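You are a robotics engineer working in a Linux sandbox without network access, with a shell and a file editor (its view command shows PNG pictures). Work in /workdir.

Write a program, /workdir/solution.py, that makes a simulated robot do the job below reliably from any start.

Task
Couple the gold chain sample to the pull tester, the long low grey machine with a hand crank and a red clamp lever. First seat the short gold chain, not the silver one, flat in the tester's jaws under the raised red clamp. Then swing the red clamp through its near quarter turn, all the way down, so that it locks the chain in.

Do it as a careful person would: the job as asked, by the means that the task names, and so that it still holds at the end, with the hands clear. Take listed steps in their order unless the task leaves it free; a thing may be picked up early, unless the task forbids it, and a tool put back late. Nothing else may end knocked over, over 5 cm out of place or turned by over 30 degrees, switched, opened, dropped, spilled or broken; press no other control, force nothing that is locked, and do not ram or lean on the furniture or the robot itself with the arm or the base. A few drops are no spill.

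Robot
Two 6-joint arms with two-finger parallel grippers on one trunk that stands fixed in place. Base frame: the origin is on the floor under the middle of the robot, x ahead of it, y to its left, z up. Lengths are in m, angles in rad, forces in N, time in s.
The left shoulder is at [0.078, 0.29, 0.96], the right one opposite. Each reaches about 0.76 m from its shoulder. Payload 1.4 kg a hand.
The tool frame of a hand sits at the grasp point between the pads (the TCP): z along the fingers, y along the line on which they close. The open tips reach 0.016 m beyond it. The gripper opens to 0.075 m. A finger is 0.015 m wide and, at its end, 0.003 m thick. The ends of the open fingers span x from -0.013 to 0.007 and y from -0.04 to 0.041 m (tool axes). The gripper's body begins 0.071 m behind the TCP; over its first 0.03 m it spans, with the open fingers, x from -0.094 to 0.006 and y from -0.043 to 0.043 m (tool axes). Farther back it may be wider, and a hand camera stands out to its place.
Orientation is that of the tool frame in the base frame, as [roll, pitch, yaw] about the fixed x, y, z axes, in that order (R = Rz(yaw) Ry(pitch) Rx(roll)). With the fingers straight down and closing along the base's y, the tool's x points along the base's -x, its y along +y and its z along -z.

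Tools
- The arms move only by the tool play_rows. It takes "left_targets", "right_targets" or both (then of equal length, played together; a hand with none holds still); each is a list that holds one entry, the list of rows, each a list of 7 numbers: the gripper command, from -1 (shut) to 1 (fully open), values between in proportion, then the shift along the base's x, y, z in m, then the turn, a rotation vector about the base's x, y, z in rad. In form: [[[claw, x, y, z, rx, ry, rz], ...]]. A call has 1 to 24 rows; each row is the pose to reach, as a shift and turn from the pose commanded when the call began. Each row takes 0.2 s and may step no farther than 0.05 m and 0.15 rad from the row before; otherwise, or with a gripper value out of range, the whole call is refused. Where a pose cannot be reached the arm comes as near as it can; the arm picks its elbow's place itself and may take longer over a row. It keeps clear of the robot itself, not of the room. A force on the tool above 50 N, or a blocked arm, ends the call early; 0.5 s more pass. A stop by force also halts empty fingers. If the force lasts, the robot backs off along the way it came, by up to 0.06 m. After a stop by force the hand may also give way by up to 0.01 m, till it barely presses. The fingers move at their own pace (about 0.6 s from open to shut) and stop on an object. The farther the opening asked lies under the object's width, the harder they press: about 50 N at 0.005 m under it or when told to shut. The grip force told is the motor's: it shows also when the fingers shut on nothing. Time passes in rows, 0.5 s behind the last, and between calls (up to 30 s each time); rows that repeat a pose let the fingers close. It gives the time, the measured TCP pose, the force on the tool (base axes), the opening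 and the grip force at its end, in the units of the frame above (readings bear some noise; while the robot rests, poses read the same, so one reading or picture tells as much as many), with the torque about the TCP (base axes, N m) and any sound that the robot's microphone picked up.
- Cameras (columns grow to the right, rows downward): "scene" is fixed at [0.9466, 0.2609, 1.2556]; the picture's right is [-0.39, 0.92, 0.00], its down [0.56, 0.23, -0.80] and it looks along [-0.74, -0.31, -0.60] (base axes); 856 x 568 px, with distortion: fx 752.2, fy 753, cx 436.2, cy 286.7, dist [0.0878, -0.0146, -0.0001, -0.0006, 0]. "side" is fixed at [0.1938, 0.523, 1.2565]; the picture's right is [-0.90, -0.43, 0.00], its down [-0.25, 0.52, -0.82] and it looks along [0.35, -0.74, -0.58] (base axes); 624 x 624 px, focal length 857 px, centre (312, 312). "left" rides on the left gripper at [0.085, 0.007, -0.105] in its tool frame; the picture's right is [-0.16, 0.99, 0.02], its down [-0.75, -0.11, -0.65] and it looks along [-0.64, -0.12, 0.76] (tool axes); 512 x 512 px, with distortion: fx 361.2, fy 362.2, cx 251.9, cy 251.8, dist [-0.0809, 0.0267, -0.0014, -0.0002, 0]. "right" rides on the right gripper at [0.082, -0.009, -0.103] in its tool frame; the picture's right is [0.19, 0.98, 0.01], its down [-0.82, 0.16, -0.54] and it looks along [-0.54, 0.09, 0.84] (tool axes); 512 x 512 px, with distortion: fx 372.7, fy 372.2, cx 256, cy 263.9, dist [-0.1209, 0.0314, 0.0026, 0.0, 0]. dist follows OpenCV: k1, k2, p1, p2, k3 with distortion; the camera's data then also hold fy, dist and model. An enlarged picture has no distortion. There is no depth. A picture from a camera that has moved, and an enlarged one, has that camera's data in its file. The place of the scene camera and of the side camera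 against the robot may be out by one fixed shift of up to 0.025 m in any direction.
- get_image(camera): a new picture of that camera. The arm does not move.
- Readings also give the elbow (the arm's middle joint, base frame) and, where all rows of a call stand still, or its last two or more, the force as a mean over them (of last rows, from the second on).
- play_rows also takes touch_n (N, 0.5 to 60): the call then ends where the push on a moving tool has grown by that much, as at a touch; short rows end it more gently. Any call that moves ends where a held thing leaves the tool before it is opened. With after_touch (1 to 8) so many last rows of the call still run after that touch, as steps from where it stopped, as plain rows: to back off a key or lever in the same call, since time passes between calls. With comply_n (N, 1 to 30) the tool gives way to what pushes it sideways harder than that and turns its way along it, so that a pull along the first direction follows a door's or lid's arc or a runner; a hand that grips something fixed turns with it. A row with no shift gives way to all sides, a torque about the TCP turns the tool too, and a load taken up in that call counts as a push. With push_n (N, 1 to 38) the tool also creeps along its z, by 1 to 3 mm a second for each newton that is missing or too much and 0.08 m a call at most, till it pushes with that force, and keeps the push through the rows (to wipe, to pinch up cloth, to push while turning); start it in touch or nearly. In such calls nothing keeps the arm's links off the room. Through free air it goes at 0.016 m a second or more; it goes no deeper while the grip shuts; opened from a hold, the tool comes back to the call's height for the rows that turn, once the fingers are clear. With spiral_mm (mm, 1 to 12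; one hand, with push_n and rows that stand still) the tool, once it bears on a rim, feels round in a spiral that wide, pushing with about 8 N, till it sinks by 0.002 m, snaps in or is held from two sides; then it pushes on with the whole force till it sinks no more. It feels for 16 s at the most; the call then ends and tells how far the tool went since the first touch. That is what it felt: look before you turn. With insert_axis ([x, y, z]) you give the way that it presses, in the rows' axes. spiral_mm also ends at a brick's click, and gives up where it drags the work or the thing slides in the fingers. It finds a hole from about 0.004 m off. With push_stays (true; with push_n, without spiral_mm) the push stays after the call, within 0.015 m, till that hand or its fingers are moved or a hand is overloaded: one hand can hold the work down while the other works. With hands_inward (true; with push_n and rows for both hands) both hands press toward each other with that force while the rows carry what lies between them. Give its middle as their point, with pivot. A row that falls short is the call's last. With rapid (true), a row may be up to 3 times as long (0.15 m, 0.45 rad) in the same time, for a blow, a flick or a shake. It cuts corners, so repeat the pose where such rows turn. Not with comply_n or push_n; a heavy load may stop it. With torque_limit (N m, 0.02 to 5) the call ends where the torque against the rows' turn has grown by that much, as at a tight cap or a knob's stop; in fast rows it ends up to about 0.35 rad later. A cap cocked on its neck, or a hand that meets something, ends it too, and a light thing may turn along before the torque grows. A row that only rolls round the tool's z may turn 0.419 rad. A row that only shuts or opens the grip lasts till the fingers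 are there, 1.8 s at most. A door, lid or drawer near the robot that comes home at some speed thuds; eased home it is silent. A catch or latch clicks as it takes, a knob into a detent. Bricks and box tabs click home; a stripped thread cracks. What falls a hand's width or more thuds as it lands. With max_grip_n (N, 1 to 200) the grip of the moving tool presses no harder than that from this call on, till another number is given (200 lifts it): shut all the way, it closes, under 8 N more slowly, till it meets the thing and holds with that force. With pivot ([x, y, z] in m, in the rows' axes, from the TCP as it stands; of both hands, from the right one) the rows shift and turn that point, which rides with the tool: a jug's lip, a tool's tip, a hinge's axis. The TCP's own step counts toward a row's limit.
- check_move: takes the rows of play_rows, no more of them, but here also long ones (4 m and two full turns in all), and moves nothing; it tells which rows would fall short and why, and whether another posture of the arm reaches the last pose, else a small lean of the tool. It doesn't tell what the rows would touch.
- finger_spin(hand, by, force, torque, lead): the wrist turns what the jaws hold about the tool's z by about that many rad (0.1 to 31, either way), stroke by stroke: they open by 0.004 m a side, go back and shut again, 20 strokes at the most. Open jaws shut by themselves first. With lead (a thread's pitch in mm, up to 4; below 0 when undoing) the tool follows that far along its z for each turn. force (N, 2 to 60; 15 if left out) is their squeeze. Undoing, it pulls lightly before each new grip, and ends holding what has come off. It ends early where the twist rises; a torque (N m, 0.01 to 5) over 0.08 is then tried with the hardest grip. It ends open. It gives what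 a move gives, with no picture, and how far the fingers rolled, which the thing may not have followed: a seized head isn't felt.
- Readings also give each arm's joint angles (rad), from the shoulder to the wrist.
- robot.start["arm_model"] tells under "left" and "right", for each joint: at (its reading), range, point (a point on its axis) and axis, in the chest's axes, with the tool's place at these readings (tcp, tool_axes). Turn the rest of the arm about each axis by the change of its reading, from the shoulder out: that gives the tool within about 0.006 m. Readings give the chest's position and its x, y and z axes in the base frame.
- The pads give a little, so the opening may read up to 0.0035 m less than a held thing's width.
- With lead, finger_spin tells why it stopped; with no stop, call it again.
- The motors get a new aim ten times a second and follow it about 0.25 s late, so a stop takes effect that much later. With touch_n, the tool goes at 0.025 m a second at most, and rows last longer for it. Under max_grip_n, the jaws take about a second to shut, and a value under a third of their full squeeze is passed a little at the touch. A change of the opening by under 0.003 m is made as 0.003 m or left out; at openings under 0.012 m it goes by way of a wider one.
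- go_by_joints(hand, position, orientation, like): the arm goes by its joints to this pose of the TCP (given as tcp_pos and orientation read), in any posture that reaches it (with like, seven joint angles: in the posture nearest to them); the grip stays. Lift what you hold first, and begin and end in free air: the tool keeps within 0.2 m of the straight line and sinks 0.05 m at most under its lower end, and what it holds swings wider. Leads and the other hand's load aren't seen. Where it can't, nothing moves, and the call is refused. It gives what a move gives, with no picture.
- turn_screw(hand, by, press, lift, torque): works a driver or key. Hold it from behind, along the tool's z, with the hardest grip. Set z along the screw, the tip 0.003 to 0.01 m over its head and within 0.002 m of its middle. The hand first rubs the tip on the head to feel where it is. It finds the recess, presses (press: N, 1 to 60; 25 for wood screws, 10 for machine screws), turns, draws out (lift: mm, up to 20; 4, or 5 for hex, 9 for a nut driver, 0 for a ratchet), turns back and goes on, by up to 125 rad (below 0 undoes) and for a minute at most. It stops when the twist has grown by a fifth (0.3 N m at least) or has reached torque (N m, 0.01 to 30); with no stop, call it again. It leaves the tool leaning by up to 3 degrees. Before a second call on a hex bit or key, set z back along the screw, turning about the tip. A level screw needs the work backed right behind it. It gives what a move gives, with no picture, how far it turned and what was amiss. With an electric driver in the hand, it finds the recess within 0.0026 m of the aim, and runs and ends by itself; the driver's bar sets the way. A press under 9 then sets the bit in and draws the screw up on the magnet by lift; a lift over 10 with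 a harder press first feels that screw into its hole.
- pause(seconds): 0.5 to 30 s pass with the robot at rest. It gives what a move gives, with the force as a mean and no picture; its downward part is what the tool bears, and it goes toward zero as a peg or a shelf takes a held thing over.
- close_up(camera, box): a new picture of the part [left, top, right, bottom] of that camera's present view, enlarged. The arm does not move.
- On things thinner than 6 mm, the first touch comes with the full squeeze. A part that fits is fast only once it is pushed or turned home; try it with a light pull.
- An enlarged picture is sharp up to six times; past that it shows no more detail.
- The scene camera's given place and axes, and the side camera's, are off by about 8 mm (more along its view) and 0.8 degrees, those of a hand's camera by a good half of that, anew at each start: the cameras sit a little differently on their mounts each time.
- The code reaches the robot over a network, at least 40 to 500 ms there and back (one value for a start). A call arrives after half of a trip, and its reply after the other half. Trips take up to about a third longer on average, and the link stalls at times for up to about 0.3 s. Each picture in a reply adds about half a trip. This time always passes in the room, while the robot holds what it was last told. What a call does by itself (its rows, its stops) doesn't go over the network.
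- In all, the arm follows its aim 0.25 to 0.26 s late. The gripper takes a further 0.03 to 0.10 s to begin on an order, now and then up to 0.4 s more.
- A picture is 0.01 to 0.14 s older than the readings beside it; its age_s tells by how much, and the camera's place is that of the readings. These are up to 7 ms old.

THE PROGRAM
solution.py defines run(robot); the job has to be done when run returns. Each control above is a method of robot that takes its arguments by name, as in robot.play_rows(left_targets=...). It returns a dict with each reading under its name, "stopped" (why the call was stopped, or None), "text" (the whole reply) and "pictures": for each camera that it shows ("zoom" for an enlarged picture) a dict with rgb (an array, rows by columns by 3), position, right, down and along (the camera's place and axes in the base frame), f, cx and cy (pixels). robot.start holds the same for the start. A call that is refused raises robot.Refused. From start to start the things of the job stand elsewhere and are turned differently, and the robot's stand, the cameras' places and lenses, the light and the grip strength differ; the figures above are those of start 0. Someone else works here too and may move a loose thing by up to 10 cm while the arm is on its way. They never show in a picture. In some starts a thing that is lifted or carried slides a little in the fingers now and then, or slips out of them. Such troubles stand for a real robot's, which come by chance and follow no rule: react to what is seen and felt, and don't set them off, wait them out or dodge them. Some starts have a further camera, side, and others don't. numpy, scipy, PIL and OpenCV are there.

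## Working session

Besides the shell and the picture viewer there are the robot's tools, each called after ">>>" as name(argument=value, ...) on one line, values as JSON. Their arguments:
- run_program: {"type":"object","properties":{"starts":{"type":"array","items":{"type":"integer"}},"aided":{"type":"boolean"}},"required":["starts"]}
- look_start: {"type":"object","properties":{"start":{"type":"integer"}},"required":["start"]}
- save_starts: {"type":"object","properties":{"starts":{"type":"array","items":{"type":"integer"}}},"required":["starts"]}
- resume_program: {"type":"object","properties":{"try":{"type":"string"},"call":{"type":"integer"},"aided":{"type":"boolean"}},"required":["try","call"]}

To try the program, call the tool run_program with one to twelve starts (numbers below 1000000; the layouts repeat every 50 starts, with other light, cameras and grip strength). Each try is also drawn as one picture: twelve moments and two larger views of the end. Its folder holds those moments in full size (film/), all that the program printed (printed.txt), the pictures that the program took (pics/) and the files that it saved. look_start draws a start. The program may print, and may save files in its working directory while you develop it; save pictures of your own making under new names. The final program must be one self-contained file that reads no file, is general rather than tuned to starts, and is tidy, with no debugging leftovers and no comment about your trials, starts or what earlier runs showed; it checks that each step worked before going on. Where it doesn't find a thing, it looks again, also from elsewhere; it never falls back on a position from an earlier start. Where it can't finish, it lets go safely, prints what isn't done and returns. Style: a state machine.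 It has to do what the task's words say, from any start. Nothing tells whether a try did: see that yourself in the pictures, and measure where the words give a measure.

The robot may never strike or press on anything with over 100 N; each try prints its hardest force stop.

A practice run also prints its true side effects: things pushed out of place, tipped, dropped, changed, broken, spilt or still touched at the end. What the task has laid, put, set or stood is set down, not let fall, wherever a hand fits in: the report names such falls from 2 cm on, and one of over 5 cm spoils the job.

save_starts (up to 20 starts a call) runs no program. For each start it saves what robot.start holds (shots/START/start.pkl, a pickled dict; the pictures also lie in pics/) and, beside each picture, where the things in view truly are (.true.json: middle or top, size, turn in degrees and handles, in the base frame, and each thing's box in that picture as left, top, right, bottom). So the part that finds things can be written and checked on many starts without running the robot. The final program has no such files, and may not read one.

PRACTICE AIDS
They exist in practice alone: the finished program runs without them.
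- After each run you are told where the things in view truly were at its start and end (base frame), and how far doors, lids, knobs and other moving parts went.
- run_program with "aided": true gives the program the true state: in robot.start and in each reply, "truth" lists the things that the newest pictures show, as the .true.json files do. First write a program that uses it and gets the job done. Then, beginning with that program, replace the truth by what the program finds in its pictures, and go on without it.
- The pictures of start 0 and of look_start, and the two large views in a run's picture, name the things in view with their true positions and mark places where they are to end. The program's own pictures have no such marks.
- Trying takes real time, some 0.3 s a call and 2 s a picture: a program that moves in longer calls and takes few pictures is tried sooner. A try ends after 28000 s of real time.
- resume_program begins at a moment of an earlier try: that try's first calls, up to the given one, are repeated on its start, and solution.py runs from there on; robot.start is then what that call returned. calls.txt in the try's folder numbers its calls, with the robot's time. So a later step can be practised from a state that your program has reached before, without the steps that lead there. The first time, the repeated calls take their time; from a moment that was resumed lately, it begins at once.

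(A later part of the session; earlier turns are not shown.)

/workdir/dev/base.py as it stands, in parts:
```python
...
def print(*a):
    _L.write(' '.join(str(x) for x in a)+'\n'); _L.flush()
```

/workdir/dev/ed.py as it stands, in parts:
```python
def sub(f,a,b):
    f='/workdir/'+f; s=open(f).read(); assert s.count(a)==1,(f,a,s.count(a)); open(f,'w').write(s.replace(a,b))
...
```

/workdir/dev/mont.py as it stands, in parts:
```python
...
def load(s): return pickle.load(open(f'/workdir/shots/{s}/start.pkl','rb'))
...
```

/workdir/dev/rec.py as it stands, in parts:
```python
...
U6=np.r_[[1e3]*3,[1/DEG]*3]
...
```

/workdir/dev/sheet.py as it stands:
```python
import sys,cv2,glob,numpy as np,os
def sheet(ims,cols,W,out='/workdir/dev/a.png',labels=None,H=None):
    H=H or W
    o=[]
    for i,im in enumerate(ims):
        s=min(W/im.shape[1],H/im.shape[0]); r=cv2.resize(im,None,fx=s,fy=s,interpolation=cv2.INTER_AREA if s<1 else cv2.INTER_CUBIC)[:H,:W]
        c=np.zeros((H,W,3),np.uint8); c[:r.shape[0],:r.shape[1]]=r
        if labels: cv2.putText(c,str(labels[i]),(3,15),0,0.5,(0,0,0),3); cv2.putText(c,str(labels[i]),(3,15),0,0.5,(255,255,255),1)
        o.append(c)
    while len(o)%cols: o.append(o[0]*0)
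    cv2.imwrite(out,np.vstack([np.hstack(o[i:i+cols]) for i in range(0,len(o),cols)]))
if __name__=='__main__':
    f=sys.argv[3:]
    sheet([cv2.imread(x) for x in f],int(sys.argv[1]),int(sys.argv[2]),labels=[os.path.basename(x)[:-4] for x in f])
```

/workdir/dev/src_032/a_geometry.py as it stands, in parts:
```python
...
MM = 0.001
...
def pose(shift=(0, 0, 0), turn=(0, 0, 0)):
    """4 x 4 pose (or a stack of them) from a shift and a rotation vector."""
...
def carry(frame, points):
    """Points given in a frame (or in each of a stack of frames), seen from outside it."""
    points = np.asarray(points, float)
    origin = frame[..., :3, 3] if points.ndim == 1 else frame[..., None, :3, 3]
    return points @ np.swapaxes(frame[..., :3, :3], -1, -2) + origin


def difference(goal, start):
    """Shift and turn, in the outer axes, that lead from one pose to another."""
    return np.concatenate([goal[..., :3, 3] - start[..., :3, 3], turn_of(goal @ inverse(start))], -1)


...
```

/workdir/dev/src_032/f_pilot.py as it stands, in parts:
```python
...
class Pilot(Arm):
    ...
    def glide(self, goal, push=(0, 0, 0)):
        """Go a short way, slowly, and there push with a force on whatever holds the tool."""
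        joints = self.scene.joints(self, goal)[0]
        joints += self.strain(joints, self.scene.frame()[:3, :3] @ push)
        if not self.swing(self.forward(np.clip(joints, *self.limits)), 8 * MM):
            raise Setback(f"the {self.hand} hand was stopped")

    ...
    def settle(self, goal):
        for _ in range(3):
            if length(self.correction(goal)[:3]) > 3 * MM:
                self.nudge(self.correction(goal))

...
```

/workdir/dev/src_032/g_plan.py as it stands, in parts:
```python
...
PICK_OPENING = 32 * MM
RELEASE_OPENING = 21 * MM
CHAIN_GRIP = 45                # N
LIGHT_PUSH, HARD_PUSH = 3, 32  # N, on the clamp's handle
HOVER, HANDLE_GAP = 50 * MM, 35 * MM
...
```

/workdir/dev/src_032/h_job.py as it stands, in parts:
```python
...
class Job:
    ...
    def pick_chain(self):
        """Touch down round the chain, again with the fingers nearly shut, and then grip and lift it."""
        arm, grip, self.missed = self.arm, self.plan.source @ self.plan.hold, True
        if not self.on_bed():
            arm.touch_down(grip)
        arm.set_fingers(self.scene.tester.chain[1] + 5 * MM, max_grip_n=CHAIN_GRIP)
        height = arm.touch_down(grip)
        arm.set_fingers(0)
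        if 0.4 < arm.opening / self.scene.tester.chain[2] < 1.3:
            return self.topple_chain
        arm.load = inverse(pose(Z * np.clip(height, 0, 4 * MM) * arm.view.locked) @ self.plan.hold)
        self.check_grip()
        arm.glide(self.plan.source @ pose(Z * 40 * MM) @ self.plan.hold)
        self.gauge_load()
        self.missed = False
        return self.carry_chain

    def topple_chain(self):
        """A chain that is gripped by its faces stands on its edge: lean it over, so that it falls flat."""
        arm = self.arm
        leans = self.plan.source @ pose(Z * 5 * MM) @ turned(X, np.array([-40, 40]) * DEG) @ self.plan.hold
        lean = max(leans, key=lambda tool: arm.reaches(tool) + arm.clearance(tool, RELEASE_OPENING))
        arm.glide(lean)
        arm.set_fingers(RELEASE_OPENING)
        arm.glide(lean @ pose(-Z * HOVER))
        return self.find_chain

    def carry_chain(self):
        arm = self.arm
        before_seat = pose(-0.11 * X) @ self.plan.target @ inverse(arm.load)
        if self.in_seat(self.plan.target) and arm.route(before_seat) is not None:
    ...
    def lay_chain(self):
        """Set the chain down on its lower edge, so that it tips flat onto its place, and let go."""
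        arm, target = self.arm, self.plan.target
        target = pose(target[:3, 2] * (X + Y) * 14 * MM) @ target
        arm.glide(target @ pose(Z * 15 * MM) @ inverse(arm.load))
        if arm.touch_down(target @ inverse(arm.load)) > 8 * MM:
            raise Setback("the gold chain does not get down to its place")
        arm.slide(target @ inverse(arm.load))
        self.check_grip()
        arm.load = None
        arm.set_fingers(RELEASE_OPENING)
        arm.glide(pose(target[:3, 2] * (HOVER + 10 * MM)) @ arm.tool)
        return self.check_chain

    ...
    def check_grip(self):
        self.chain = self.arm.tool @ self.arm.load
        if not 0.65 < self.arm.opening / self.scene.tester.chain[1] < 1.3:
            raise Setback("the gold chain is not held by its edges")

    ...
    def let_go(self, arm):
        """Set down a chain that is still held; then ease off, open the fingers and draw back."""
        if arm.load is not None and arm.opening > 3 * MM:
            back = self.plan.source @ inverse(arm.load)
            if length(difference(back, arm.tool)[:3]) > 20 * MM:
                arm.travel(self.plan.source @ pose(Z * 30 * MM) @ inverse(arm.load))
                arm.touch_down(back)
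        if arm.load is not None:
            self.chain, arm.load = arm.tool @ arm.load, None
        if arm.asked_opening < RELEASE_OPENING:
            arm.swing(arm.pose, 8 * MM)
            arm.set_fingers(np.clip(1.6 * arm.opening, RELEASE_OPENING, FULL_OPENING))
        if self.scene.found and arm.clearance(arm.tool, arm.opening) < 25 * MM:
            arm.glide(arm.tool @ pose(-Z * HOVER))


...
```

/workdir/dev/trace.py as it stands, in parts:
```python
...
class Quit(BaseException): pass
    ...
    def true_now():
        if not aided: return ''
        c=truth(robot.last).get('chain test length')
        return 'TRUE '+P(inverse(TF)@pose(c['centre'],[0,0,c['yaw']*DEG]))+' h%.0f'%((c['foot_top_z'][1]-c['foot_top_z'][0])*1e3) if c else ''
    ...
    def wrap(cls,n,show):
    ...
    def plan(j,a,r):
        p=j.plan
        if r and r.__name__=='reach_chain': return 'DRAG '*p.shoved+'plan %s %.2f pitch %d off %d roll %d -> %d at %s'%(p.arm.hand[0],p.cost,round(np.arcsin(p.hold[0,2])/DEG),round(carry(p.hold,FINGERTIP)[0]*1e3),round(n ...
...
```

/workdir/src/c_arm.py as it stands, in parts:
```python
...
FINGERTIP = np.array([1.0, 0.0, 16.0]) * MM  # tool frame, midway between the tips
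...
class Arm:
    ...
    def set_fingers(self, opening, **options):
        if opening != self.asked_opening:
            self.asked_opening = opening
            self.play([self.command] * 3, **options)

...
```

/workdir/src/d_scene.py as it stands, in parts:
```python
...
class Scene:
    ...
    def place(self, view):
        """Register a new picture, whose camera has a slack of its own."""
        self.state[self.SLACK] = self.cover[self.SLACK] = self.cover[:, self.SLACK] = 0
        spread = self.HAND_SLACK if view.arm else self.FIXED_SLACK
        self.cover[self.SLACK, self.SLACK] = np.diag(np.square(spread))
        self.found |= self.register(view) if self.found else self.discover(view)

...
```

View /workdir/dev/a.png

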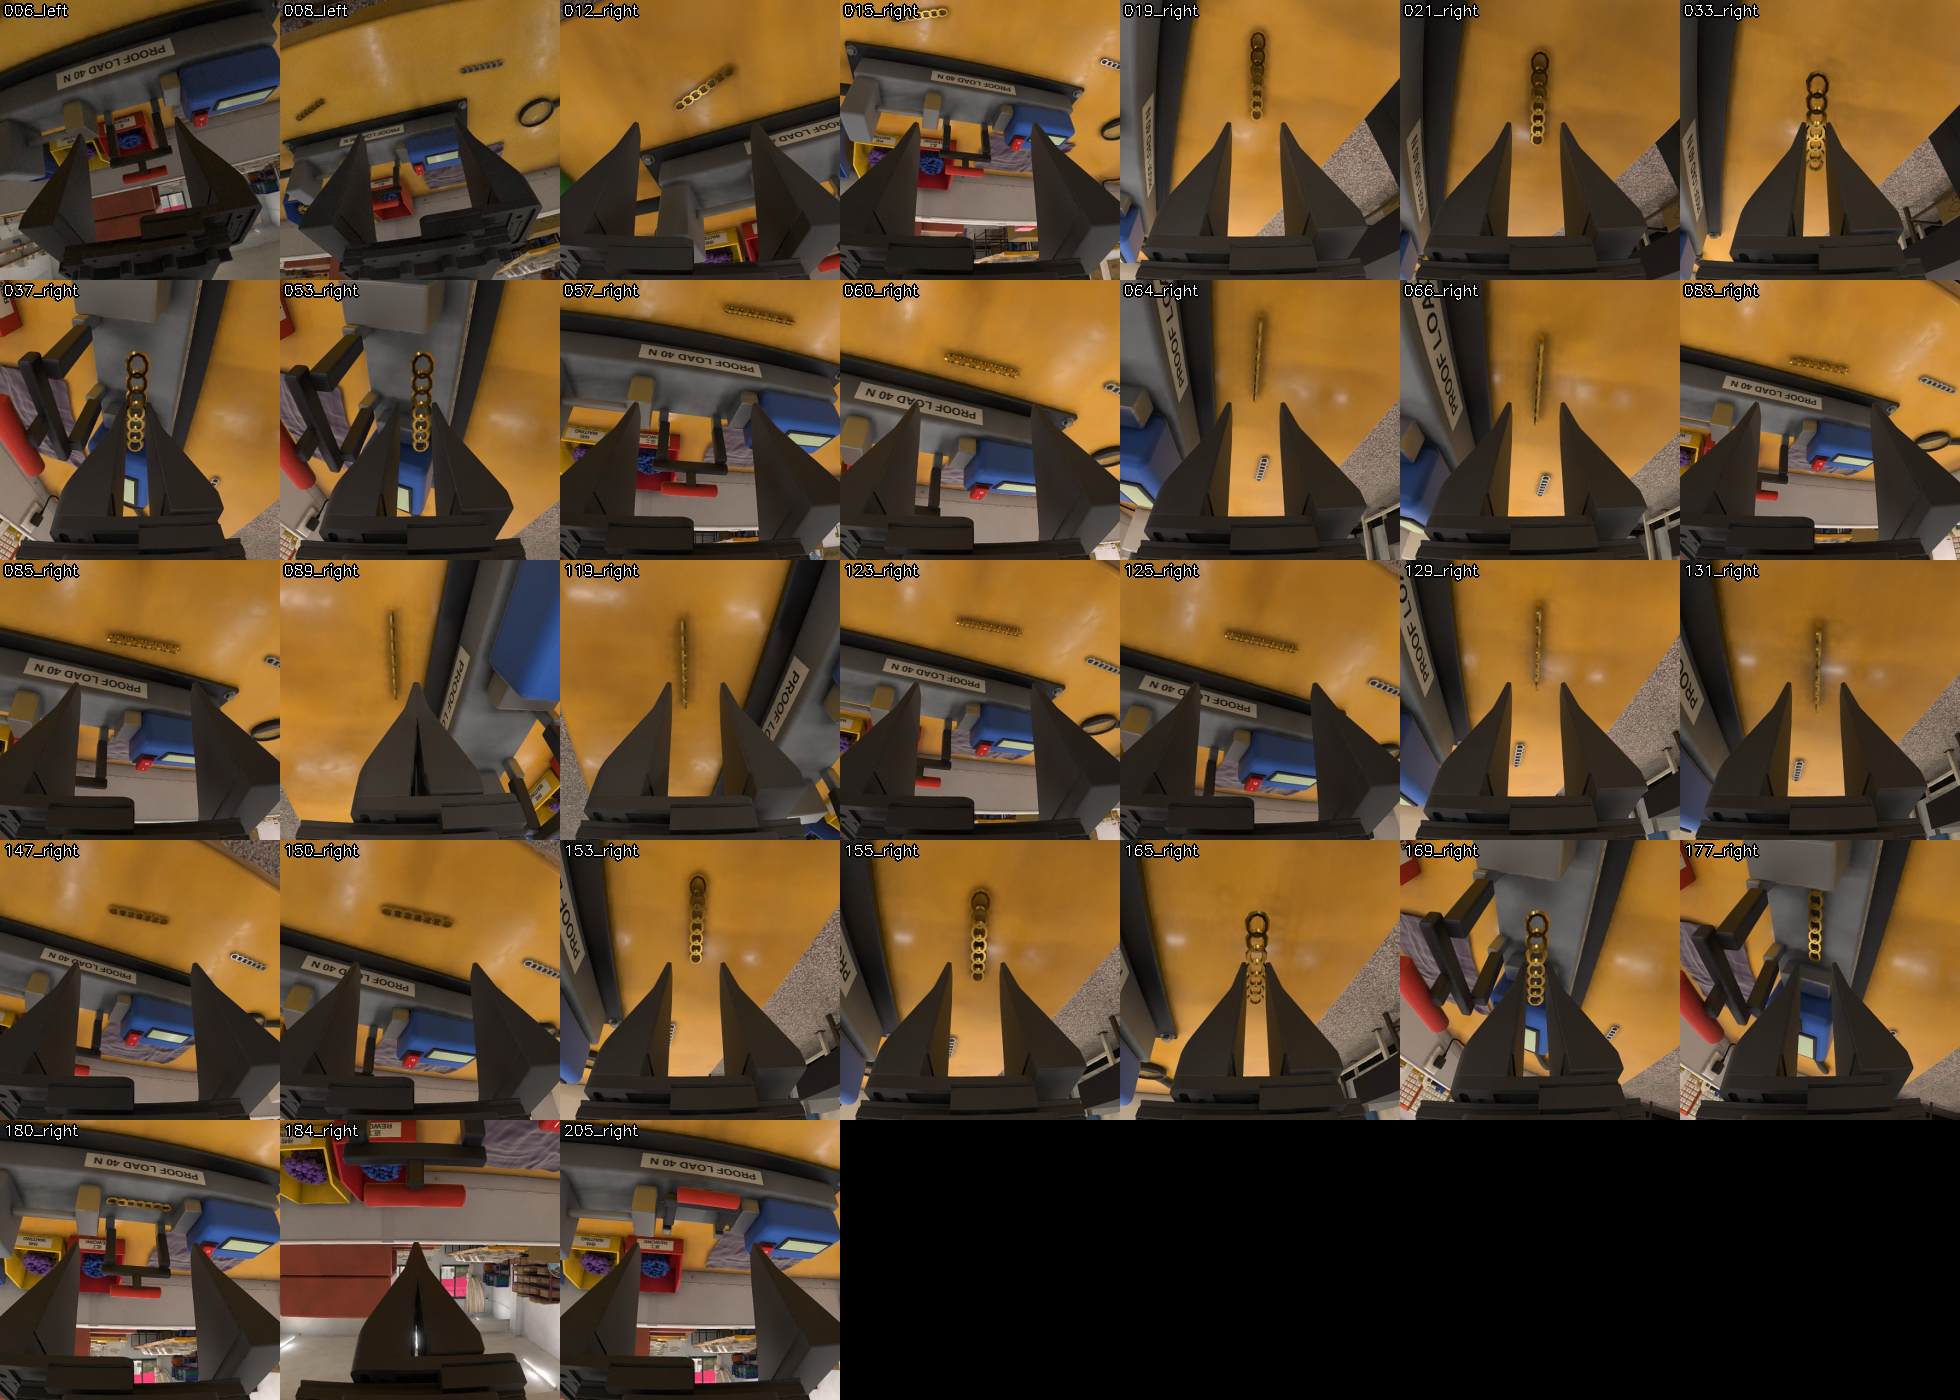

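```bash
cd /workdir && python3 - <<'E'
import sys,cv2
sys.path.insert(0,'dev')
from sheet import sheet
n=['037','053','169','177']
ims=[cv2.imread(f'runs/034_start895931/pics/{k}_right.png')[60:400,80:420] for k in n]
sheet(ims,2,680,labels=n)
E
sed -n 25,50p runs/034_start895931/calls.txt; cat dev/rec.py; sed -n 60,100p dev/trace.py; cat dev/mk.sh dev/q.sh dev/d.sh
```

```text
25 47.0 s play_rows
26 47.2 s get_image
27 49.4 s play_rows
28 51.3 s play_rows
29 51.5 s get_image
30 53.4 s play_rows
31 54.9 s play_rows
32 56.0 s play_rows
33 57.2 s play_rows
34 58.3 s play_rows
35 59.2 s play_rows
36 60.1 s play_rows
37 61.1 s play_rows
38 62.0 s play_rows
39 62.9 s play_rows
40 64.4 s play_rows
41 67.0 s play_rows
42 67.2 s get_image
43 71.3 s play_rows
44 73.0 s play_rows
45 73.2 s get_image
46 76.3 s play_rows
47 76.6 s get_image
48 79.5 s play_rows
49 83.0 s play_rows
50 83.2 s get_image


# ======== dev wrapper
import pickle, builtins, time as _time, traceback
np.set_printoptions(precision=1,suppress=True,linewidth=200)
_L=open('dbg.txt','w')
def dbg(*a): _L.write(' '.join(str(x) for x in a)+'\n'); _L.flush()
U6=np.r_[[1e3]*3,[1/DEG]*3]
class Rec:
    def __init__(s,robot): s.r=robot; s.log=[('start',{},robot.start)]; s.start=robot.start; s.Refused=robot.Refused; s.last=robot.start
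    def __getattr__(s,n):
        def f(**k):
            r=getattr(s.r,n)(**k); s.log.append((n,k,r))
            if 'left_tcp_pos' in r: s.last=r
            if r.get('stopped') or 'out of reach' in r['text']: dbg('  !!',n,len(s.log)-1,r.get('stopped') or [l for l in r['text'].split('\n') if 'out of reach' in l])
            if r.get('sound'): dbg('  sound',r['sound'])
            return r
        return f
    def save(s): pickle.dump(s.log,open('log.pkl','wb'))
def truth(r):
    T={}
    for t in r['truth']: T.setdefault(t['name'],t)
    return T
def true_tester(T):
    J=np.array(T['pull tester jaws']['top'])
    M=[[0,0,0],[37.1,0,16.1]]; X=[J,T['pull tester clamp']['pivot']]
    for n,m in (('crank',[3,-184.1,47.4]),('power switch',[13.1,85.1,49.5])):
        if 'pull tester '+n in T: M.append(m); X.append(T['pull tester '+n]['pivot'])
    M=np.array(M)/1e3; X=np.array(X); m=M[:,0]+1j*M[:,1]; x=X[:,0]+1j*X[:,1]
    c=T['chain test length']
    k=((x-x.mean())*np.conj(m-m.mean())).sum(); den=(abs(m-m.mean())**2).sum()
    k0=(c['size'][0]/.082+T['pull tester jaws']['size'][0]/.088)/2*np.exp(1j*np.radians(T['pull tester jaws']['yaw']+90))
    k=(k+k0*0.005)/(den+0.005)
    o=x.mean()-k*m.mean()
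    sz,z=np.polyfit(np.r_[M[:,2],-.0486],np.r_[X[:,2],c['foot_top_z'][0]],1)
    return np.array([o.real,o.imag,z,np.angle(k),abs(k),sz])
    wrap(Pilot,'slide',lambda A,a,r:'%s F%s strain %s %s'%(difference(A.tool,a[0])*U6,np.array(robot.last[A.hand+"_force"]),(A.pose[:3,3]-A.command[:3,3])*1e3,true_now()))
    wrap(Job,'swing_clamp',lambda j,a,r:str(j.tilts/DEG))
    def rec(j,a,r):
        if j.visits[j.recover]>=MAXFAIL: raise Quit()
    wrap(Job,'recover',rec)
    def pl(A,a,r): robot.log[-1][2]['cmd']=A.command.copy(); robot.log[-1][2]['aim']=a[0][-1]
    wrap(Arm,'play',pl)
    try: job.run()
    except Quit: pass
    except Exception: dbg(traceback.format_exc()); raise
    finally:
        pickle.dump(_V,open('views.pkl','wb')); pickle.dump(_S,open('states.pkl','wb'))
        pickle.dump([(n,k,{a:b for a,b in r.items() if a!='pictures'}) for n,k,r in robot.log],open('log.pkl','wb'))
        dbg('SWING',*sw); dbg('heard',[(i,l) for i,(n,k,r) in enumerate(robot.log) for l in r.get('text','').split('\n') if l.startswith('heard')])
STATES='find_tester find_chain reach_chain shove_chain topple_chain pick_chain carry_chain lay_chain check_chain reach_handle swing_clamp check_clamp recover finish'.split()
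cd /workdir && cat src/*.py dev/rec.py dev/trace.py $@ > solution.py && python -m py_compile solution.py
# very compact summary
for d in $(ls -d /workdir/runs/$1_* | sort -t t -k3 -n); do echo "== ${d##*start}"; grep -E "DRAG|SPOIL|^check_chain|^XX|!!|Error" $d/dbg.txt | sed -E 's/tip\[[^]]*\] //; s/check_chain t[0-9]+ c[0-9]+ //; s/judge_chain //; s/ -> .*//; s/op[0-9.]+ //; s/Setback//' | cut -c1-${2:-150} | head -${3:-10}; done
# usage: d.sh run from to
grep -v 'spot_chain.*None' /workdir/runs/$1/dbg.txt | sed -n "${2:-1},${3:-40}p" | cut -c1-${4:-230}
```

View /workdir/dev/a.png

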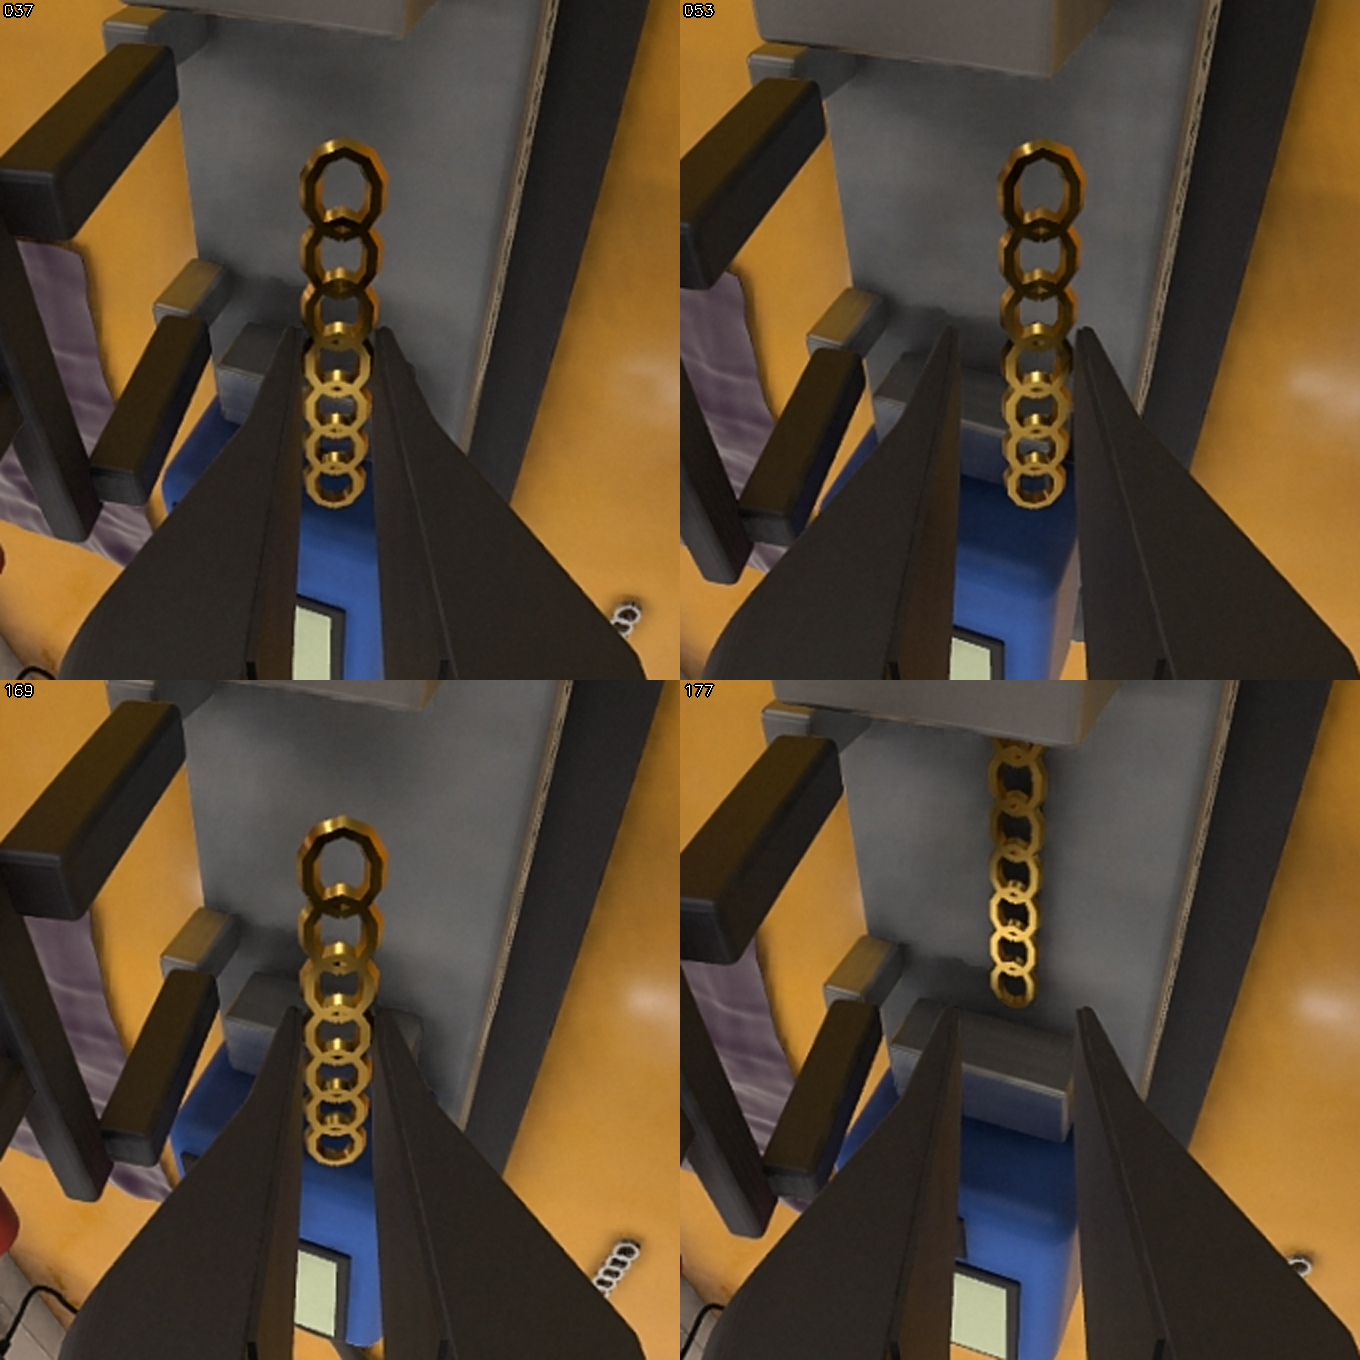

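```bash
cd /workdir && cp solution.py dev/final_034.py && cat > solution.py <<'E'
import numpy as np
from scipy.spatial.transform import Rotation as R
np.set_printoptions(precision=1,suppress=True,linewidth=200)
def show(tag,r):
    Rm=R.from_euler('xyz',r['right_orientation']).as_matrix(); p=np.array(r['right_tcp_pos'])
    c=[t for t in r.get('truth',[]) if t['name']=='chain test length']
    c=min(c,key=lambda t:np.linalg.norm(np.array(t['centre'])-p)) if c else None
    print(tag,'t%.1f'%r['time'],'tcp',p*1e3,'z',Rm[:,2]*100,'y',Rm[:,1]*100,'op %.1f'%(r['right_opening']*1e3),'F',np.array(r['right_force']),'g',r['right_gripper_force'],
      c and ('chain',np.array(c['centre'])*1e3,c['yaw'],np.array(c['foot_top_z'])*1e3,'in tool',Rm.T@(np.array(c['centre'])-p)*1e3))
def run(robot):
    show('start',robot.start); print(robot.start['text'][:900])
    claw=2*21/75-1
    r=robot.play_rows(right_targets=[[[claw,0,0,0,0,0,0]]*3]); show('open',r); print(r['text'][:900])
    Rm=R.from_euler('xyz',r['right_orientation']).as_matrix()
    for k in range(4):
        d=-Rm[:,2]*0.008
        r=robot.play_rows(right_targets=[[[claw,*d,0,0,0],[claw,*(2*d),0,0,0]]]); show('lift',r)
    for k in range(5):
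        robot.pause(seconds=1.0); show('rest',robot.get_image(camera='right'))
E
```

```text
(no output)
```

>>> resume_program(try="034_start895931", call=39, aided=true)

```text
start 895931: the program crashed; ended at 71 s after 7 calls; force stops 0; side effects: none; picture: runs/035_start895931/film.png
truly, at the start (base frame, m): chain test length middle [0.459, -0.158, 0.793], turned 103.0 degrees; pull tester jaws top [0.59, -0.067, 0.842], turned -96.0 degrees; pull tester clamp middle [0.622, -0.071, 0.918], turned to 80.0 degrees (shut 0.0, open 80.0); chain test length middle [0.491, 0.194, 0.793], turned -96.0 degrees; pull tester crank middle [0.571, -0.289, 0.854], turned to 0.0 degrees (shut 0.0, open 360.0); green pass tub middle [0.435, -0.508, 0.815], turned -88.0 degrees; magnifying glass middle [0.646, 0.38, 0.799], turned -75.0 degrees; pull tester power switch middle [0.612, 0.02, 0.897], turned to -0.0 degrees (shut 0.0, open 24.0); bead hank middle [0.795, -0.429, 0.834], turned -11.0 degrees; open parts bin middle [0.803, -0.43, 0.828], turned -99.0 degrees; red reject tub middle [0.411, -0.734, 0.815], turned -98.0 degrees; bead hank middle [0.838, -0.282, 0.834], turned -4.0 degrees; bead hank middle [0.816, -0.433, 0.807], turned -8.0 degrees
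truly, at the end (base frame, m): chain test length middle [0.574, -0.073, 0.845], turned 91.0 degrees; pull tester jaws top [0.59, -0.067, 0.842], turned -96.0 degrees; pull tester clamp middle [0.622, -0.071, 0.918], turned to 80.0 degrees (shut 0.0, open 80.0); pull tester power switch middle [0.612, 0.02, 0.897], turned to -0.0 degrees (shut 0.0, open 24.0); bead hank middle [0.842, -0.146, 0.834], turned -5.0 degrees; chain test length middle [0.491, 0.194, 0.793], turned -96.0 degrees; open parts bin middle [0.849, -0.146, 0.828], turned -94.0 degrees; bead hank middle [0.863, -0.147, 0.807], turned -3.0 degrees; bead hank middle [0.838, -0.282, 0.834], turned -4.0 degrees; velvet cloth middle [0.833, 0.115, 0.79], its own corners [[0.744, 0.248, 0.793], [0.726, 0.002, 0.79], [0.915, -0.015, 0.791], [0.933, 0.232, 0.79]], 100% lying open; open parts bin middle [0.845, -0.283, 0.828], turned -98.0 degrees; bead hank middle [0.858, -0.285, 0.807], turned -5.0 degrees; bead hank middle [0.795, -0.429, 0.834], turned -11.0 degrees; open parts bin middle [0.803, -0.43, 0.828], turned -99.0 degrees; bead hank middle [0.816, -0.433, 0.807], turned -8.0 degrees
truly, parts that move: pull tester clamp turns from 0 (shut) to 80 (open) degrees: 80 at the start, 80 to 80 on the way, 80 at the end; pull tester crank turns from 0 (shut) to 360 (open) degrees: 0 at the start, 0 to 0 on the way, 0 at the end; pull tester power switch turns from 0 (shut) to 24 (open) degrees: -0 at the start, -0 to -0 on the way, -0 at the end
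 op 20.7 F [2.  2.3 3.5] g 0.1 ('chain', array([587., -70., 849.]), 85.0, array([843., 854.]), 'in tool', array([ 2.1,  8.5, 12.3]))
time: 64.4
left_tcp_pos: [0.3143, 0.4007, 1.144]
left_orientation: [-3.121, 0.791, -2.759]
left_force: [1.1, -0.4, -1.2]
left_mean force: [0.51, -0.93, -0.95]
left_wrist_torque: [-0.01, 0.03, 0.03]
left_opening: 0.075
left_gripper_force: 0.0
left_joint angles: [-0.393, -0.377, 0.0, 1.604, 1.124, 1.543, -0.007]
left_elbow: [-0.011, 0.2701, 1.206]
right_tcp_pos: [0.5901, -0.0697, 0.8638]
right_orientation: [-2.746, 0.135, -1.525]
right_force: [2.0, 2.3, 3.5]
right_mean force: [2.11, 1.63, 3.25]
right_wrist_torque: [-0.15, 0.01, 0.01]
right_opening: 0.0207
right_gripper_force: 0.1
right_joint angles: [0.494, 1.031, 0.0, 0.805, 0.892, 1.627, -1.108]
right_elbow: [0.2769, -0.1832, 1.0961]
right joints allow a turn about the tool's z of: [0.698, -0.873]
chest position: [-0.0001, 0.0001, 0.96]
chest axes: [[1.0, 0.0, 0.0001], [0.0, 1.0, 0.0], [-0.0001, 0.0, 1.0]]
lift t65.5 tcp [586.1 -70.4 864.7] z [ 37.6  14.2 -91.6] y [-92.5   0.8 -37.9] op 20.6 F [9.1 5.1 0.4] g 0.2 ('chain', array([583., -72., 848.]), 85.0, array([843., 854.]), 'in tool', array([ 3.7,  9.2, 13.9]))
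lift t66.7 tcp [575.3 -73.5 873. ] z [ 35.1  13.4 -92.7] y [-93.5   0.2 -35.4] op 20.7 F [12.7  6.9 -0.1] g 0.1 ('chain', array([574., -73., 845.]), 91.0, array([842., 848.]), 'in tool', array([ 3. , 11.1, 25.6]))
lift t67.8 tcp [569.4 -76.9 889.5] z [ 35.1  13.5 -92.7] y [-93.5   0.5 -35.4] op 20.7 F [7.8 4.7 0.2] g 0.0 ('chain', array([574., -73., 845.]), 91.0, array([842., 848.]), 'in tool', array([ 2. , 11.5, 43.4]))
lift t68.9 tcp [563.7 -79.6 904.1] z [ 35.1  13.5 -92.7] y [-93.5   0.5 -35.4] op 20.7 F [7.6 4.6 1.7] g 0.1 ('chain', array([574., -73., 845.]), 91.0, array([842., 848.]), 'in tool', array([ 1.5, 11.3, 59.3]))
Traceback (most recent call last):
  File "solution.py", line 19, in run
    robot.pause(seconds=1.0); show('rest',robot.get_image(camera='right'))
                              ~~~~^^^^^^^^^^^^^^^^^^^^^^^^^^^^^^^^^^^^^^^^
  File "solution.py", line 5, in show
    Rm=R.from_euler('xyz',r['right_orientation']).as_matrix(); p=np.array(r['right_tcp_pos'])
                          ~^^^^^^^^^^^^^^^^^^^^^
KeyError: 'right_orientation'
```

```bash
cd /workdir && cp dev/final_034.py solution.py && cat > dev/t40.py <<'E'
import pickle,glob,numpy as np,sys
from scipy.spatial.transform import Rotation as R
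np.set_printoptions(precision=1,suppress=True,linewidth=200)
n=0
for f in sorted(glob.glob('/workdir/runs/0*/log.pkl')):
    if f.split('/')[3][:3]<sys.argv[1]: continue
    try: L=pickle.load(open(f,'rb'))
    except Exception as e: continue
    P=[(i,k,r) for i,(nm,k,r) in enumerate(L) if nm=='play_rows' and 'truth' in r]
    for (i0,k0,r0),(i,k,r),(i2,k2,r2) in zip(P,P[1:],P[2:]):
        h='left' if 'left_targets' in k else 'right'
        if 0.008<r0[h+'_opening']<0.0155 and 0.019<r[h+'_opening']<0.026:
            def ch(r):
                c=[t for t in r['truth'] if t['name']=='chain test length']
                return min(c,key=lambda t:np.linalg.norm(np.array(t['centre'])-r[h+'_tcp_pos'])) if c else None
            c0,c,c2=ch(r0),ch(r),ch(r2)
            if not(c0 and c and c2): continue
            n+=1
            Rm=R.from_euler('xyz',r[h+'_orientation']).as_matrix()
            H=[round((x['foot_top_z'][1]-x['foot_top_z'][0])*1e3) for x in (c0,c,c2)]
            mv=(np.array(c2['centre'])-c['centre'])*1e3
            if H[1]>7 or np.abs(mv).max()>1.5 or len(sys.argv)>2:
                print(f.split('/')[3],i,'roll %.0f'%np.degrees(np.arcsin(abs(Rm[2,1]))),H,'gap',round((c0['foot_top_z'][0]-c2['foot_top_z'][0])*1e3),'open',(np.array(c['centre'])-c0['centre'])*1e3,'lift',mv)
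print(n)
E
python3 dev/t40.py 010
```

```text
91
```

```bash
cd /workdir && python3 dev/t40.py 024 all | cut -c1-120 | tail -60; head -c 1500 runs/035_start895931/printed.txt
```

```text
024_start121 216 roll 29 [9, 5, 5] gap 0 open [ 1.  0. -2.] lift [0. 0. 0.]
024_start20 36 roll 20 [11, 6, 6] gap 0 open [ 2.  0. -3.] lift [0. 0. 0.]
024_start20 64 roll 19 [11, 6, 6] gap 1 open [ 1.  0. -3.] lift [0. 0. 0.]
024_start25 38 roll 28 [12, 7, 7] gap 1 open [-2.  0. -3.] lift [0. 0. 0.]
024_start25 132 roll 25 [13, 7, 7] gap 1 open [ 3.  0. -4.] lift [0. 0. 0.]
024_start71 80 roll 4 [6, 5, 5] gap 0 open [0. 0. 0.] lift [0. 0. 0.]
024_start71 116 roll 24 [10, 5, 5] gap 0 open [ 2. -1. -3.] lift [0. 0. 0.]
024_start76 59 roll 35 [14, 7, 7] gap 1 open [ 5. -1. -5.] lift [0. 0. 0.]
025_start121 59 roll 23 [10, 5, 5] gap 0 open [ 3.  0. -3.] lift [0. 0. 0.]
025_start23 42 roll 22 [10, 5, 5] gap 0 open [ 3.  1. -3.] lift [0. 0. 0.]
025_start25 43 roll 32 [12, 7, 7] gap 1 open [ 2.  1. -3.] lift [0. 0. 0.]
025_start76 76 roll 34 [13, 7, 7] gap 2 open [ 3. -1. -5.] lift [0. 0. 0.]
026_start27 47 roll 20 [10, 5, 5] gap 0 open [ 3.  0. -3.] lift [0. 0. 0.]
026_start28 38 roll 12 [12, 6, 6] gap 0 open [ 1.  0. -3.] lift [0. 0. 0.]
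026_start29 42 roll 21 [10, 5, 5] gap 1 open [ 2.  0. -3.] lift [0. 0. 0.]
026_start30 49 roll 19 [10, 7, 7] gap 1 open [ 5. -1. -2.] lift [0. 0. 0.]
026_start31 51 roll 22 [12, 6, 6] gap 0 open [ 4.  0. -3.] lift [0. 0. 0.]
026_start32 42 roll 28 [13, 6, 6] gap 1 open [ 7. -1. -5.] lift [0. 0. 0.]
026_start33 37 roll 36 [13, 7, 7] gap 2 open [ 4.  0. -4.] lift [0. 0. 0.]
026_start34 37 roll 42 [14, 6, 6] gap 1 open [ 7. -1. -5.] lift [0. 0. 0.]
026_start35 43 roll 29 [13, 7, 7] gap 1 open [ 3.  0. -4.] lift [0. 0. 0.]
026_start36 42 roll 23 [10, 6, 6] gap 0 open [ 0.  0. -2.] lift [0. 0. 0.]
026_start37 46 roll 20 [10, 6, 6] gap 1 open [ 3.  0. -3.] lift [0. 0. 0.]
026_start38 43 roll 21 [11, 5, 5] gap 0 open [ 2.  0. -3.] lift [0. 0. 0.]
027_start0 39 roll 24 [10, 6, 6] gap 1 open [ 3.  0. -3.] lift [0. 0. 0.]
027_start1 37 roll 28 [14, 6, 6] gap 0 open [ 4.  0. -4.] lift [0. 0. 0.]
027_start39 42 roll 24 [11, 6, 6] gap 0 open [ 2.  0. -3.] lift [0. 0. 0.]
028_start1 54 roll 23 [12, 6, 6] gap 0 open [ 4.  0. -3.] lift [0. 0. 0.]
028_start18 43 roll 1 [7, 6, 6] gap 0 open [0. 0. 0.] lift [0. 0. 0.]
028_start18 73 roll 31 [13, 6, 6] gap 1 open [ 7.  0. -4.] lift [0. 0. 0.]
028_start3 47 roll 23 [11, 5, 5] gap 0 open [ 2.  0. -4.] lift [0. 0. 0.]
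028_start39 46 roll 23 [11, 6, 6] gap 0 open [ 3.  0. -3.] lift [0. 0. 0.]
028_start59 48 roll 28 [12, 7, 7] gap 1 open [ 4.  0. -4.] lift [0. 0. 0.]
028_start80 54 roll 18 [11, 7, 7] gap 0 open [ 0.  0. -2.] lift [0. 0. 0.]
028_start81 43 roll 23 [12, 6, 6] gap 0 open [ 2.  0. -3.] lift [0. 0. 0.]
029_start60 66 roll 37 [19, 7, 7] gap 2 open [13.  2. -8.] lift [0. 0. 0.]
029_start72 68 roll 23 [11, 6, 6] gap 0 open [ 2.  0. -3.] lift [0. 0. 0.]
030_start63 48 roll 19 [12, 6, 6] gap 0 open [ 2.  0. -3.] lift [0. 0. 0.]
031_start102 31 roll 19 [10, 6, 6] gap 1 open [ 2.  0. -3.] lift [0. 0. 0.]
031_start126 61 roll 35 [14, 7, 7] gap 1 open [ 6.  0. -5.] lift [0. 0. 0.]
031_start71 52 roll 24 [10, 5, 5] gap 0 open [ 3. -1. -3.] lift [0. 0. 0.]
031_start73 38 roll 23 [10, 5, 5] gap 0 open [ 3.  0. -3.] lift [0. 0. 0.]
031_start75 43 roll 17 [10, 6, 6] gap 0 open [ 0.  0. -2.] lift [0. 0. 0.]
031_start75 80 roll 26 [10, 7, 7] gap 1 open [ 2.  0. -2.] lift [0. 0. 0.]
032_start1019 42 roll 31 [13, 6, 6] gap 1 open [ 5.  0. -4.] lift [0. 0. 0.]
032_start123404 39 roll 27 [12, 6, 6] gap 1 open [ 3.  0. -4.] lift [0. 0. 0.]
032_start176 58 roll 37 [14, 7, 7] gap 1 open [ 6. -1. -5.] lift [0. 0. 0.]
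032_start2020 42 roll 21 [12, 6, 6] gap 0 open [ 3.  0. -3.] lift [0. 0. 0.]
032_start3022 33 roll 37 [13, 6, 6] gap 1 open [ 6. -1. -5.] lift [0. 0. 0.]
032_start31414 38 roll 23 [10, 5, 5] gap 0 open [ 1.  1. -3.] lift [0. 0. 0.]
032_start40023 45 roll 22 [10, 5, 5] gap 0 open [ 3.  0. -3.] lift [0. 0. 0.]
032_start50024 41 roll 1 [7, 7, 7] gap 0 open [0. 0. 0.] lift [0. 0. 0.]
032_start50024 74 roll 47 [15, 6, 6] gap 1 open [ 4.  0. -5.] lift [0. 0. 0.]
032_start612321 69 roll 24 [10, 5, 5] gap 0 open [ 0.  0. -3.] lift [0. 0. 0.]
032_start777725 42 roll 30 [13, 7, 7] gap 1 open [ 5.  0. -3.] lift [0. 0. 0.]
032_start85511 41 roll 22 [12, 6, 6] gap 0 open [ 2.  1. -3.] lift [0. 0. 0.]
032_start900018 50 roll 0 [6, 6, 6] gap 0 open [1. 0. 0.] lift [0. 0. 0.]
032_start900018 76 roll 32 [13, 6, 6] gap 1 open [ 4.  0. -5.] lift [0. 0. 0.]
58
start t62.9 tcp [587.  -69.2 862.5] z [ 36.8  13.9 -92. ] y [-92.9   0.9 -37. ] op 12.7 F [2.4 2.7 3.5] g 43.6 ('chain', array([587., -70., 848.]), 84.0, array([842., 854.]), 'in tool', array([ 2.7,  5.4, 13.2]))
time: 62.9
left_tcp_pos: [0.3143, 0.4007, 1.144]
left_orientation: [-3.121, 0.791, -2.759]
left_force: [0.2, -1.3, -0.9]
left_wrist_torque: [-0.01, 0.02, 0.02]
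left_opening: 0.075
left_gripper_force: 0.0
left_joint angles: [-0.393, -0.377, 0.0, 1.604, 1.124, 1.543, -0.007]
left_elbow: [-0.011, 0.2701, 1.206]
right_tcp_pos: [0.587, -0.0692, 0.8625]
right_orientation: [-2.759, 0.133, -1.527]
right_force: [2.4, 2.7, 3.5]
right_wrist_torque: [-0.05, -0.01, 0.02]
right_opening: 0.0127
right_gripper_force: 43.6
right_joint angles: [0.496, 1.031, 0.0, 0.806, 0.904, 1.623, -1.103]
right_elbow: [0.2769, -0.1832, 1.0961]
right joints allow a turn about the tool's z of: [0.698, -0.873]
chest position: [-0.0001, 0.0001, 0.96]
chest axes: [[1.0, 0.0, 0.0001], [0.0, 1.0, 0.0], [-0.0001, 0.0, 1.0]]
open t64.4 tcp [590.1 -69.7 863.8] z [ 37.9  14.2 -91.4] y [-92.4   1.  -38.2] op 20.7 F [2.  2.3 3.5] g 0.1 ('chain', array([587., -70., 849.]), 85.0, array([843., 854.]), 'in tool', array([ 2.1,  8.5, 12.3]))
time: 64.4
left_tcp_pos: [0.3143, 0.4007, 1.144]
left_orientation: [-3.121, 0.791, -2.759]
left_force: [1.1, -0.4, -1.2]
left_mean force: [0.51, -0.93, -0.95]
left_wrist_torque: [-0.01, 0.03, 0.03]
left_opening: 0.075
left_gripper_force: 0.0
left_joint angles: [-0.393, -0.377, 0.0
```

```bash
cd /workdir && python3 - <<'E'
import sys; sys.path.insert(0,'dev')
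from ed import *
sub('src/h_job.py','''        """Set the chain down on its lower edge, so that it tips flat onto its place, and let go."""''',
'''        """Set the chain down on its lower edge, so that it will tip flat onto its place."""''')
sub('src/h_job.py','''        self.check_grip()
        arm.load = None
        arm.set_fingers(RELEASE_OPENING)
        arm.glide(pose(target[:3, 2] * (HOVER + 10 * MM)) @ arm.tool)
        return self.check_chain
''','''        self.check_grip()
        return self.release_chain

    def release_chain(self):
        """Let go, and shut the fingers just above the chain to feel whether it clings to a pad."""
        arm = self.arm
        load, arm.load = arm.load, None
        arm.set_fingers(RELEASE_OPENING)
        low, high = pose(np.outer((18 * MM, HOVER + 10 * MM), self.plan.target[:3, 2])) @ arm.tool
        arm.glide(low)
        arm.settle(low)
        arm.set_fingers(0)
        if arm.opening > EMPTY_GRIP:
            arm.load = load
            return self.lay_chain
        arm.set_fingers(RELEASE_OPENING)
        arm.glide(high)
        return self.check_chain
''')
sub('src/h_job.py','arm.load is not None and arm.opening > 3 * MM','arm.load is not None and arm.opening > EMPTY_GRIP')
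sub('src/g_plan.py','''RELEASE_OPENING = 21 * MM
''','''RELEASE_OPENING = 21 * MM
EMPTY_GRIP = 3 * MM            # shut fingers that read less hold nothing
''')
sub('dev/trace.py',"lay_chain check_chain","lay_chain release_chain check_chain")
sub('dev/trace.py',"    wrap(Job,'swing_clamp',lambda","    wrap(Pilot,'settle',lambda A,a,r:'%s tip%s %s'%(difference(A.tool,a[0])*U6,carry(A.tool,FINGERTIP)*1e3,true_now()))\n    wrap(Arm,'set_fingers',lambda A,a,r:'op%.1f'%(A.opening*1e3) if a[0]==0 else None)\n    wrap(Job,'swing_clamp',lambda")
E
sh dev/mk.sh
```

```text
(no output)
```

>>> run_program(starts=[895931,50024,340407], aided=true)

```text
start 895931: the program ran to its end; ended at 129 s after 79 calls; force stops 0; side effects: none; picture: runs/036_start895931/film.png
truly, at the start (base frame, m): chain test length middle [0.459, -0.158, 0.793], turned 103.0 degrees; pull tester jaws top [0.59, -0.067, 0.842], turned -96.0 degrees; pull tester clamp middle [0.622, -0.071, 0.918], turned to 80.0 degrees (shut 0.0, open 80.0); chain test length middle [0.491, 0.194, 0.793], turned -96.0 degrees; pull tester crank middle [0.571, -0.289, 0.854], turned to 0.0 degrees (shut 0.0, open 360.0); green pass tub middle [0.435, -0.508, 0.815], turned -88.0 degrees; magnifying glass middle [0.646, 0.38, 0.799], turned -75.0 degrees; pull tester power switch middle [0.612, 0.02, 0.897], turned to -0.0 degrees (shut 0.0, open 24.0); bead hank middle [0.795, -0.429, 0.834], turned -11.0 degrees; open parts bin middle [0.803, -0.43, 0.828], turned -99.0 degrees; red reject tub middle [0.411, -0.734, 0.815], turned -98.0 degrees; bead hank middle [0.838, -0.282, 0.834], turned -4.0 degrees; bead hank middle [0.816, -0.433, 0.807], turned -8.0 degrees
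truly, at the end (base frame, m): chain test length middle [0.589, -0.07, 0.845], turned 86.0 degrees; pull tester jaws top [0.59, -0.067, 0.842], turned -96.0 degrees; pull tester clamp middle [0.57, -0.065, 0.862], turned to 0.1 degrees (shut 0.0, open 80.0); green pass tub middle [0.435, -0.508, 0.815], turned -88.0 degrees; pull tester crank middle [0.571, -0.289, 0.854], turned to 0.0 degrees (shut 0.0, open 360.0); chain test length middle [0.491, 0.194, 0.793], turned -96.0 degrees
truly, parts that move: pull tester clamp turns from 0 (shut) to 80 (open) degrees: 80 at the start, 0.1 to 80 on the way, 0.1 at the end; pull tester crank turns from 0 (shut) to 360 (open) degrees: 0 at the start, 0 to 0 on the way, 0 at the end; pull tester power switch turns from 0 (shut) to 24 (open) degrees: -0 at the start, -0 to -0 on the way, -0 at the end
Done: the gold chain lies in the jaws and the red clamp is down on it.

start 50024: the program ran to its end; ended at 165 s after 113 calls; force stops 0; side effects: none; picture: runs/036_start50024/film.png
truly, at the start (base frame, m): chain test length middle [0.563, 0.147, 0.785], turned -148.0 degrees; pull tester jaws top [0.726, -0.106, 0.837], turned -96.0 degrees; pull tester clamp middle [0.759, -0.11, 0.915], turned to 80.0 degrees (shut 0.0, open 80.0); pull tester crank middle [0.704, -0.335, 0.85], turned to 0.0 degrees (shut 0.0, open 360.0); chain test length middle [0.645, 0.477, 0.785], turned -96.0 degrees; green pass tub middle [0.599, -0.613, 0.81], turned -126.0 degrees
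truly, at the end (base frame, m): chain test length middle [0.726, -0.105, 0.84], turned -91.0 degrees; pull tester jaws top [0.726, -0.106, 0.837], turned -96.0 degrees; pull tester clamp middle [0.705, -0.104, 0.859], turned to 0.0 degrees (shut 0.0, open 80.0)
truly, parts that move: pull tester clamp turns from 0 (shut) to 80 (open) degrees: 80 at the start, 0 to 80 on the way, 0 at the end; pull tester crank turns from 0 (shut) to 360 (open) degrees: 0 at the start, 0 to 0 on the way, 0 at the end; pull tester power switch turns from 0 (shut) to 24 (open) degrees: -0 at the start, -0 to -0 on the way, -0 at the end
Setback in swing_clamp: the right hand was stopped.
Done: the gold chain lies in the jaws and the red clamp is down on it.

start 340407: the program ran to its end; ended at 199 s after 141 calls; force stops 0; side effects: none; picture: runs/036_start340407/film.png
truly, at the start (base frame, m): chain test length middle [0.432, 0.191, 0.629], turned -149.0 degrees; pull tester jaws top [0.606, -0.068, 0.669], turned -92.0 degrees; pull tester clamp middle [0.634, -0.069, 0.736], turned to 80.0 degrees (shut 0.0, open 80.0); pull tester power switch middle [0.621, 0.011, 0.715], turned to -0.0 degrees (shut 0.0, open 24.0); chain test length middle [0.51, 0.451, 0.629], turned -92.0 degrees; pull tester crank middle [0.6, -0.265, 0.678], turned to 0.0 degrees (shut 0.0, open 360.0)
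truly, at the end (base frame, m): chain test length middle [0.601, -0.073, 0.672], turned 87.0 degrees; pull tester jaws top [0.606, -0.068, 0.669], turned -92.0 degrees; pull tester clamp middle [0.588, -0.067, 0.687], turned to 0.2 degrees (shut 0.0, open 80.0)
truly, parts that move: pull tester clamp turns from 0 (shut) to 80 (open) degrees: 80 at the start, 0.1 to 80 on the way, 0.2 at the end; pull tester power switch turns from 0 (shut) to 24 (open) degrees: -0 at the start, -0 to -0 on the way, -0 at the end; pull tester crank turns from 0 (shut) to 360 (open) degrees: 0 at the start, 0 to 0 on the way, 0 at the end; nickel tester power switch turns from 0 (shut) to 24 (open) degrees: -0 at the start, -0 to -0 on the way, -0 at the end; nickel tester test button slides from 0 (shut) to 4 (open) mm: -0 at the start, -0 to -0 on the way, -0 at the end
Setback in lay_chain: the gold chain does not get down to its place.
Done: the gold chain lies in the jaws and the red clamp is down on it.
```

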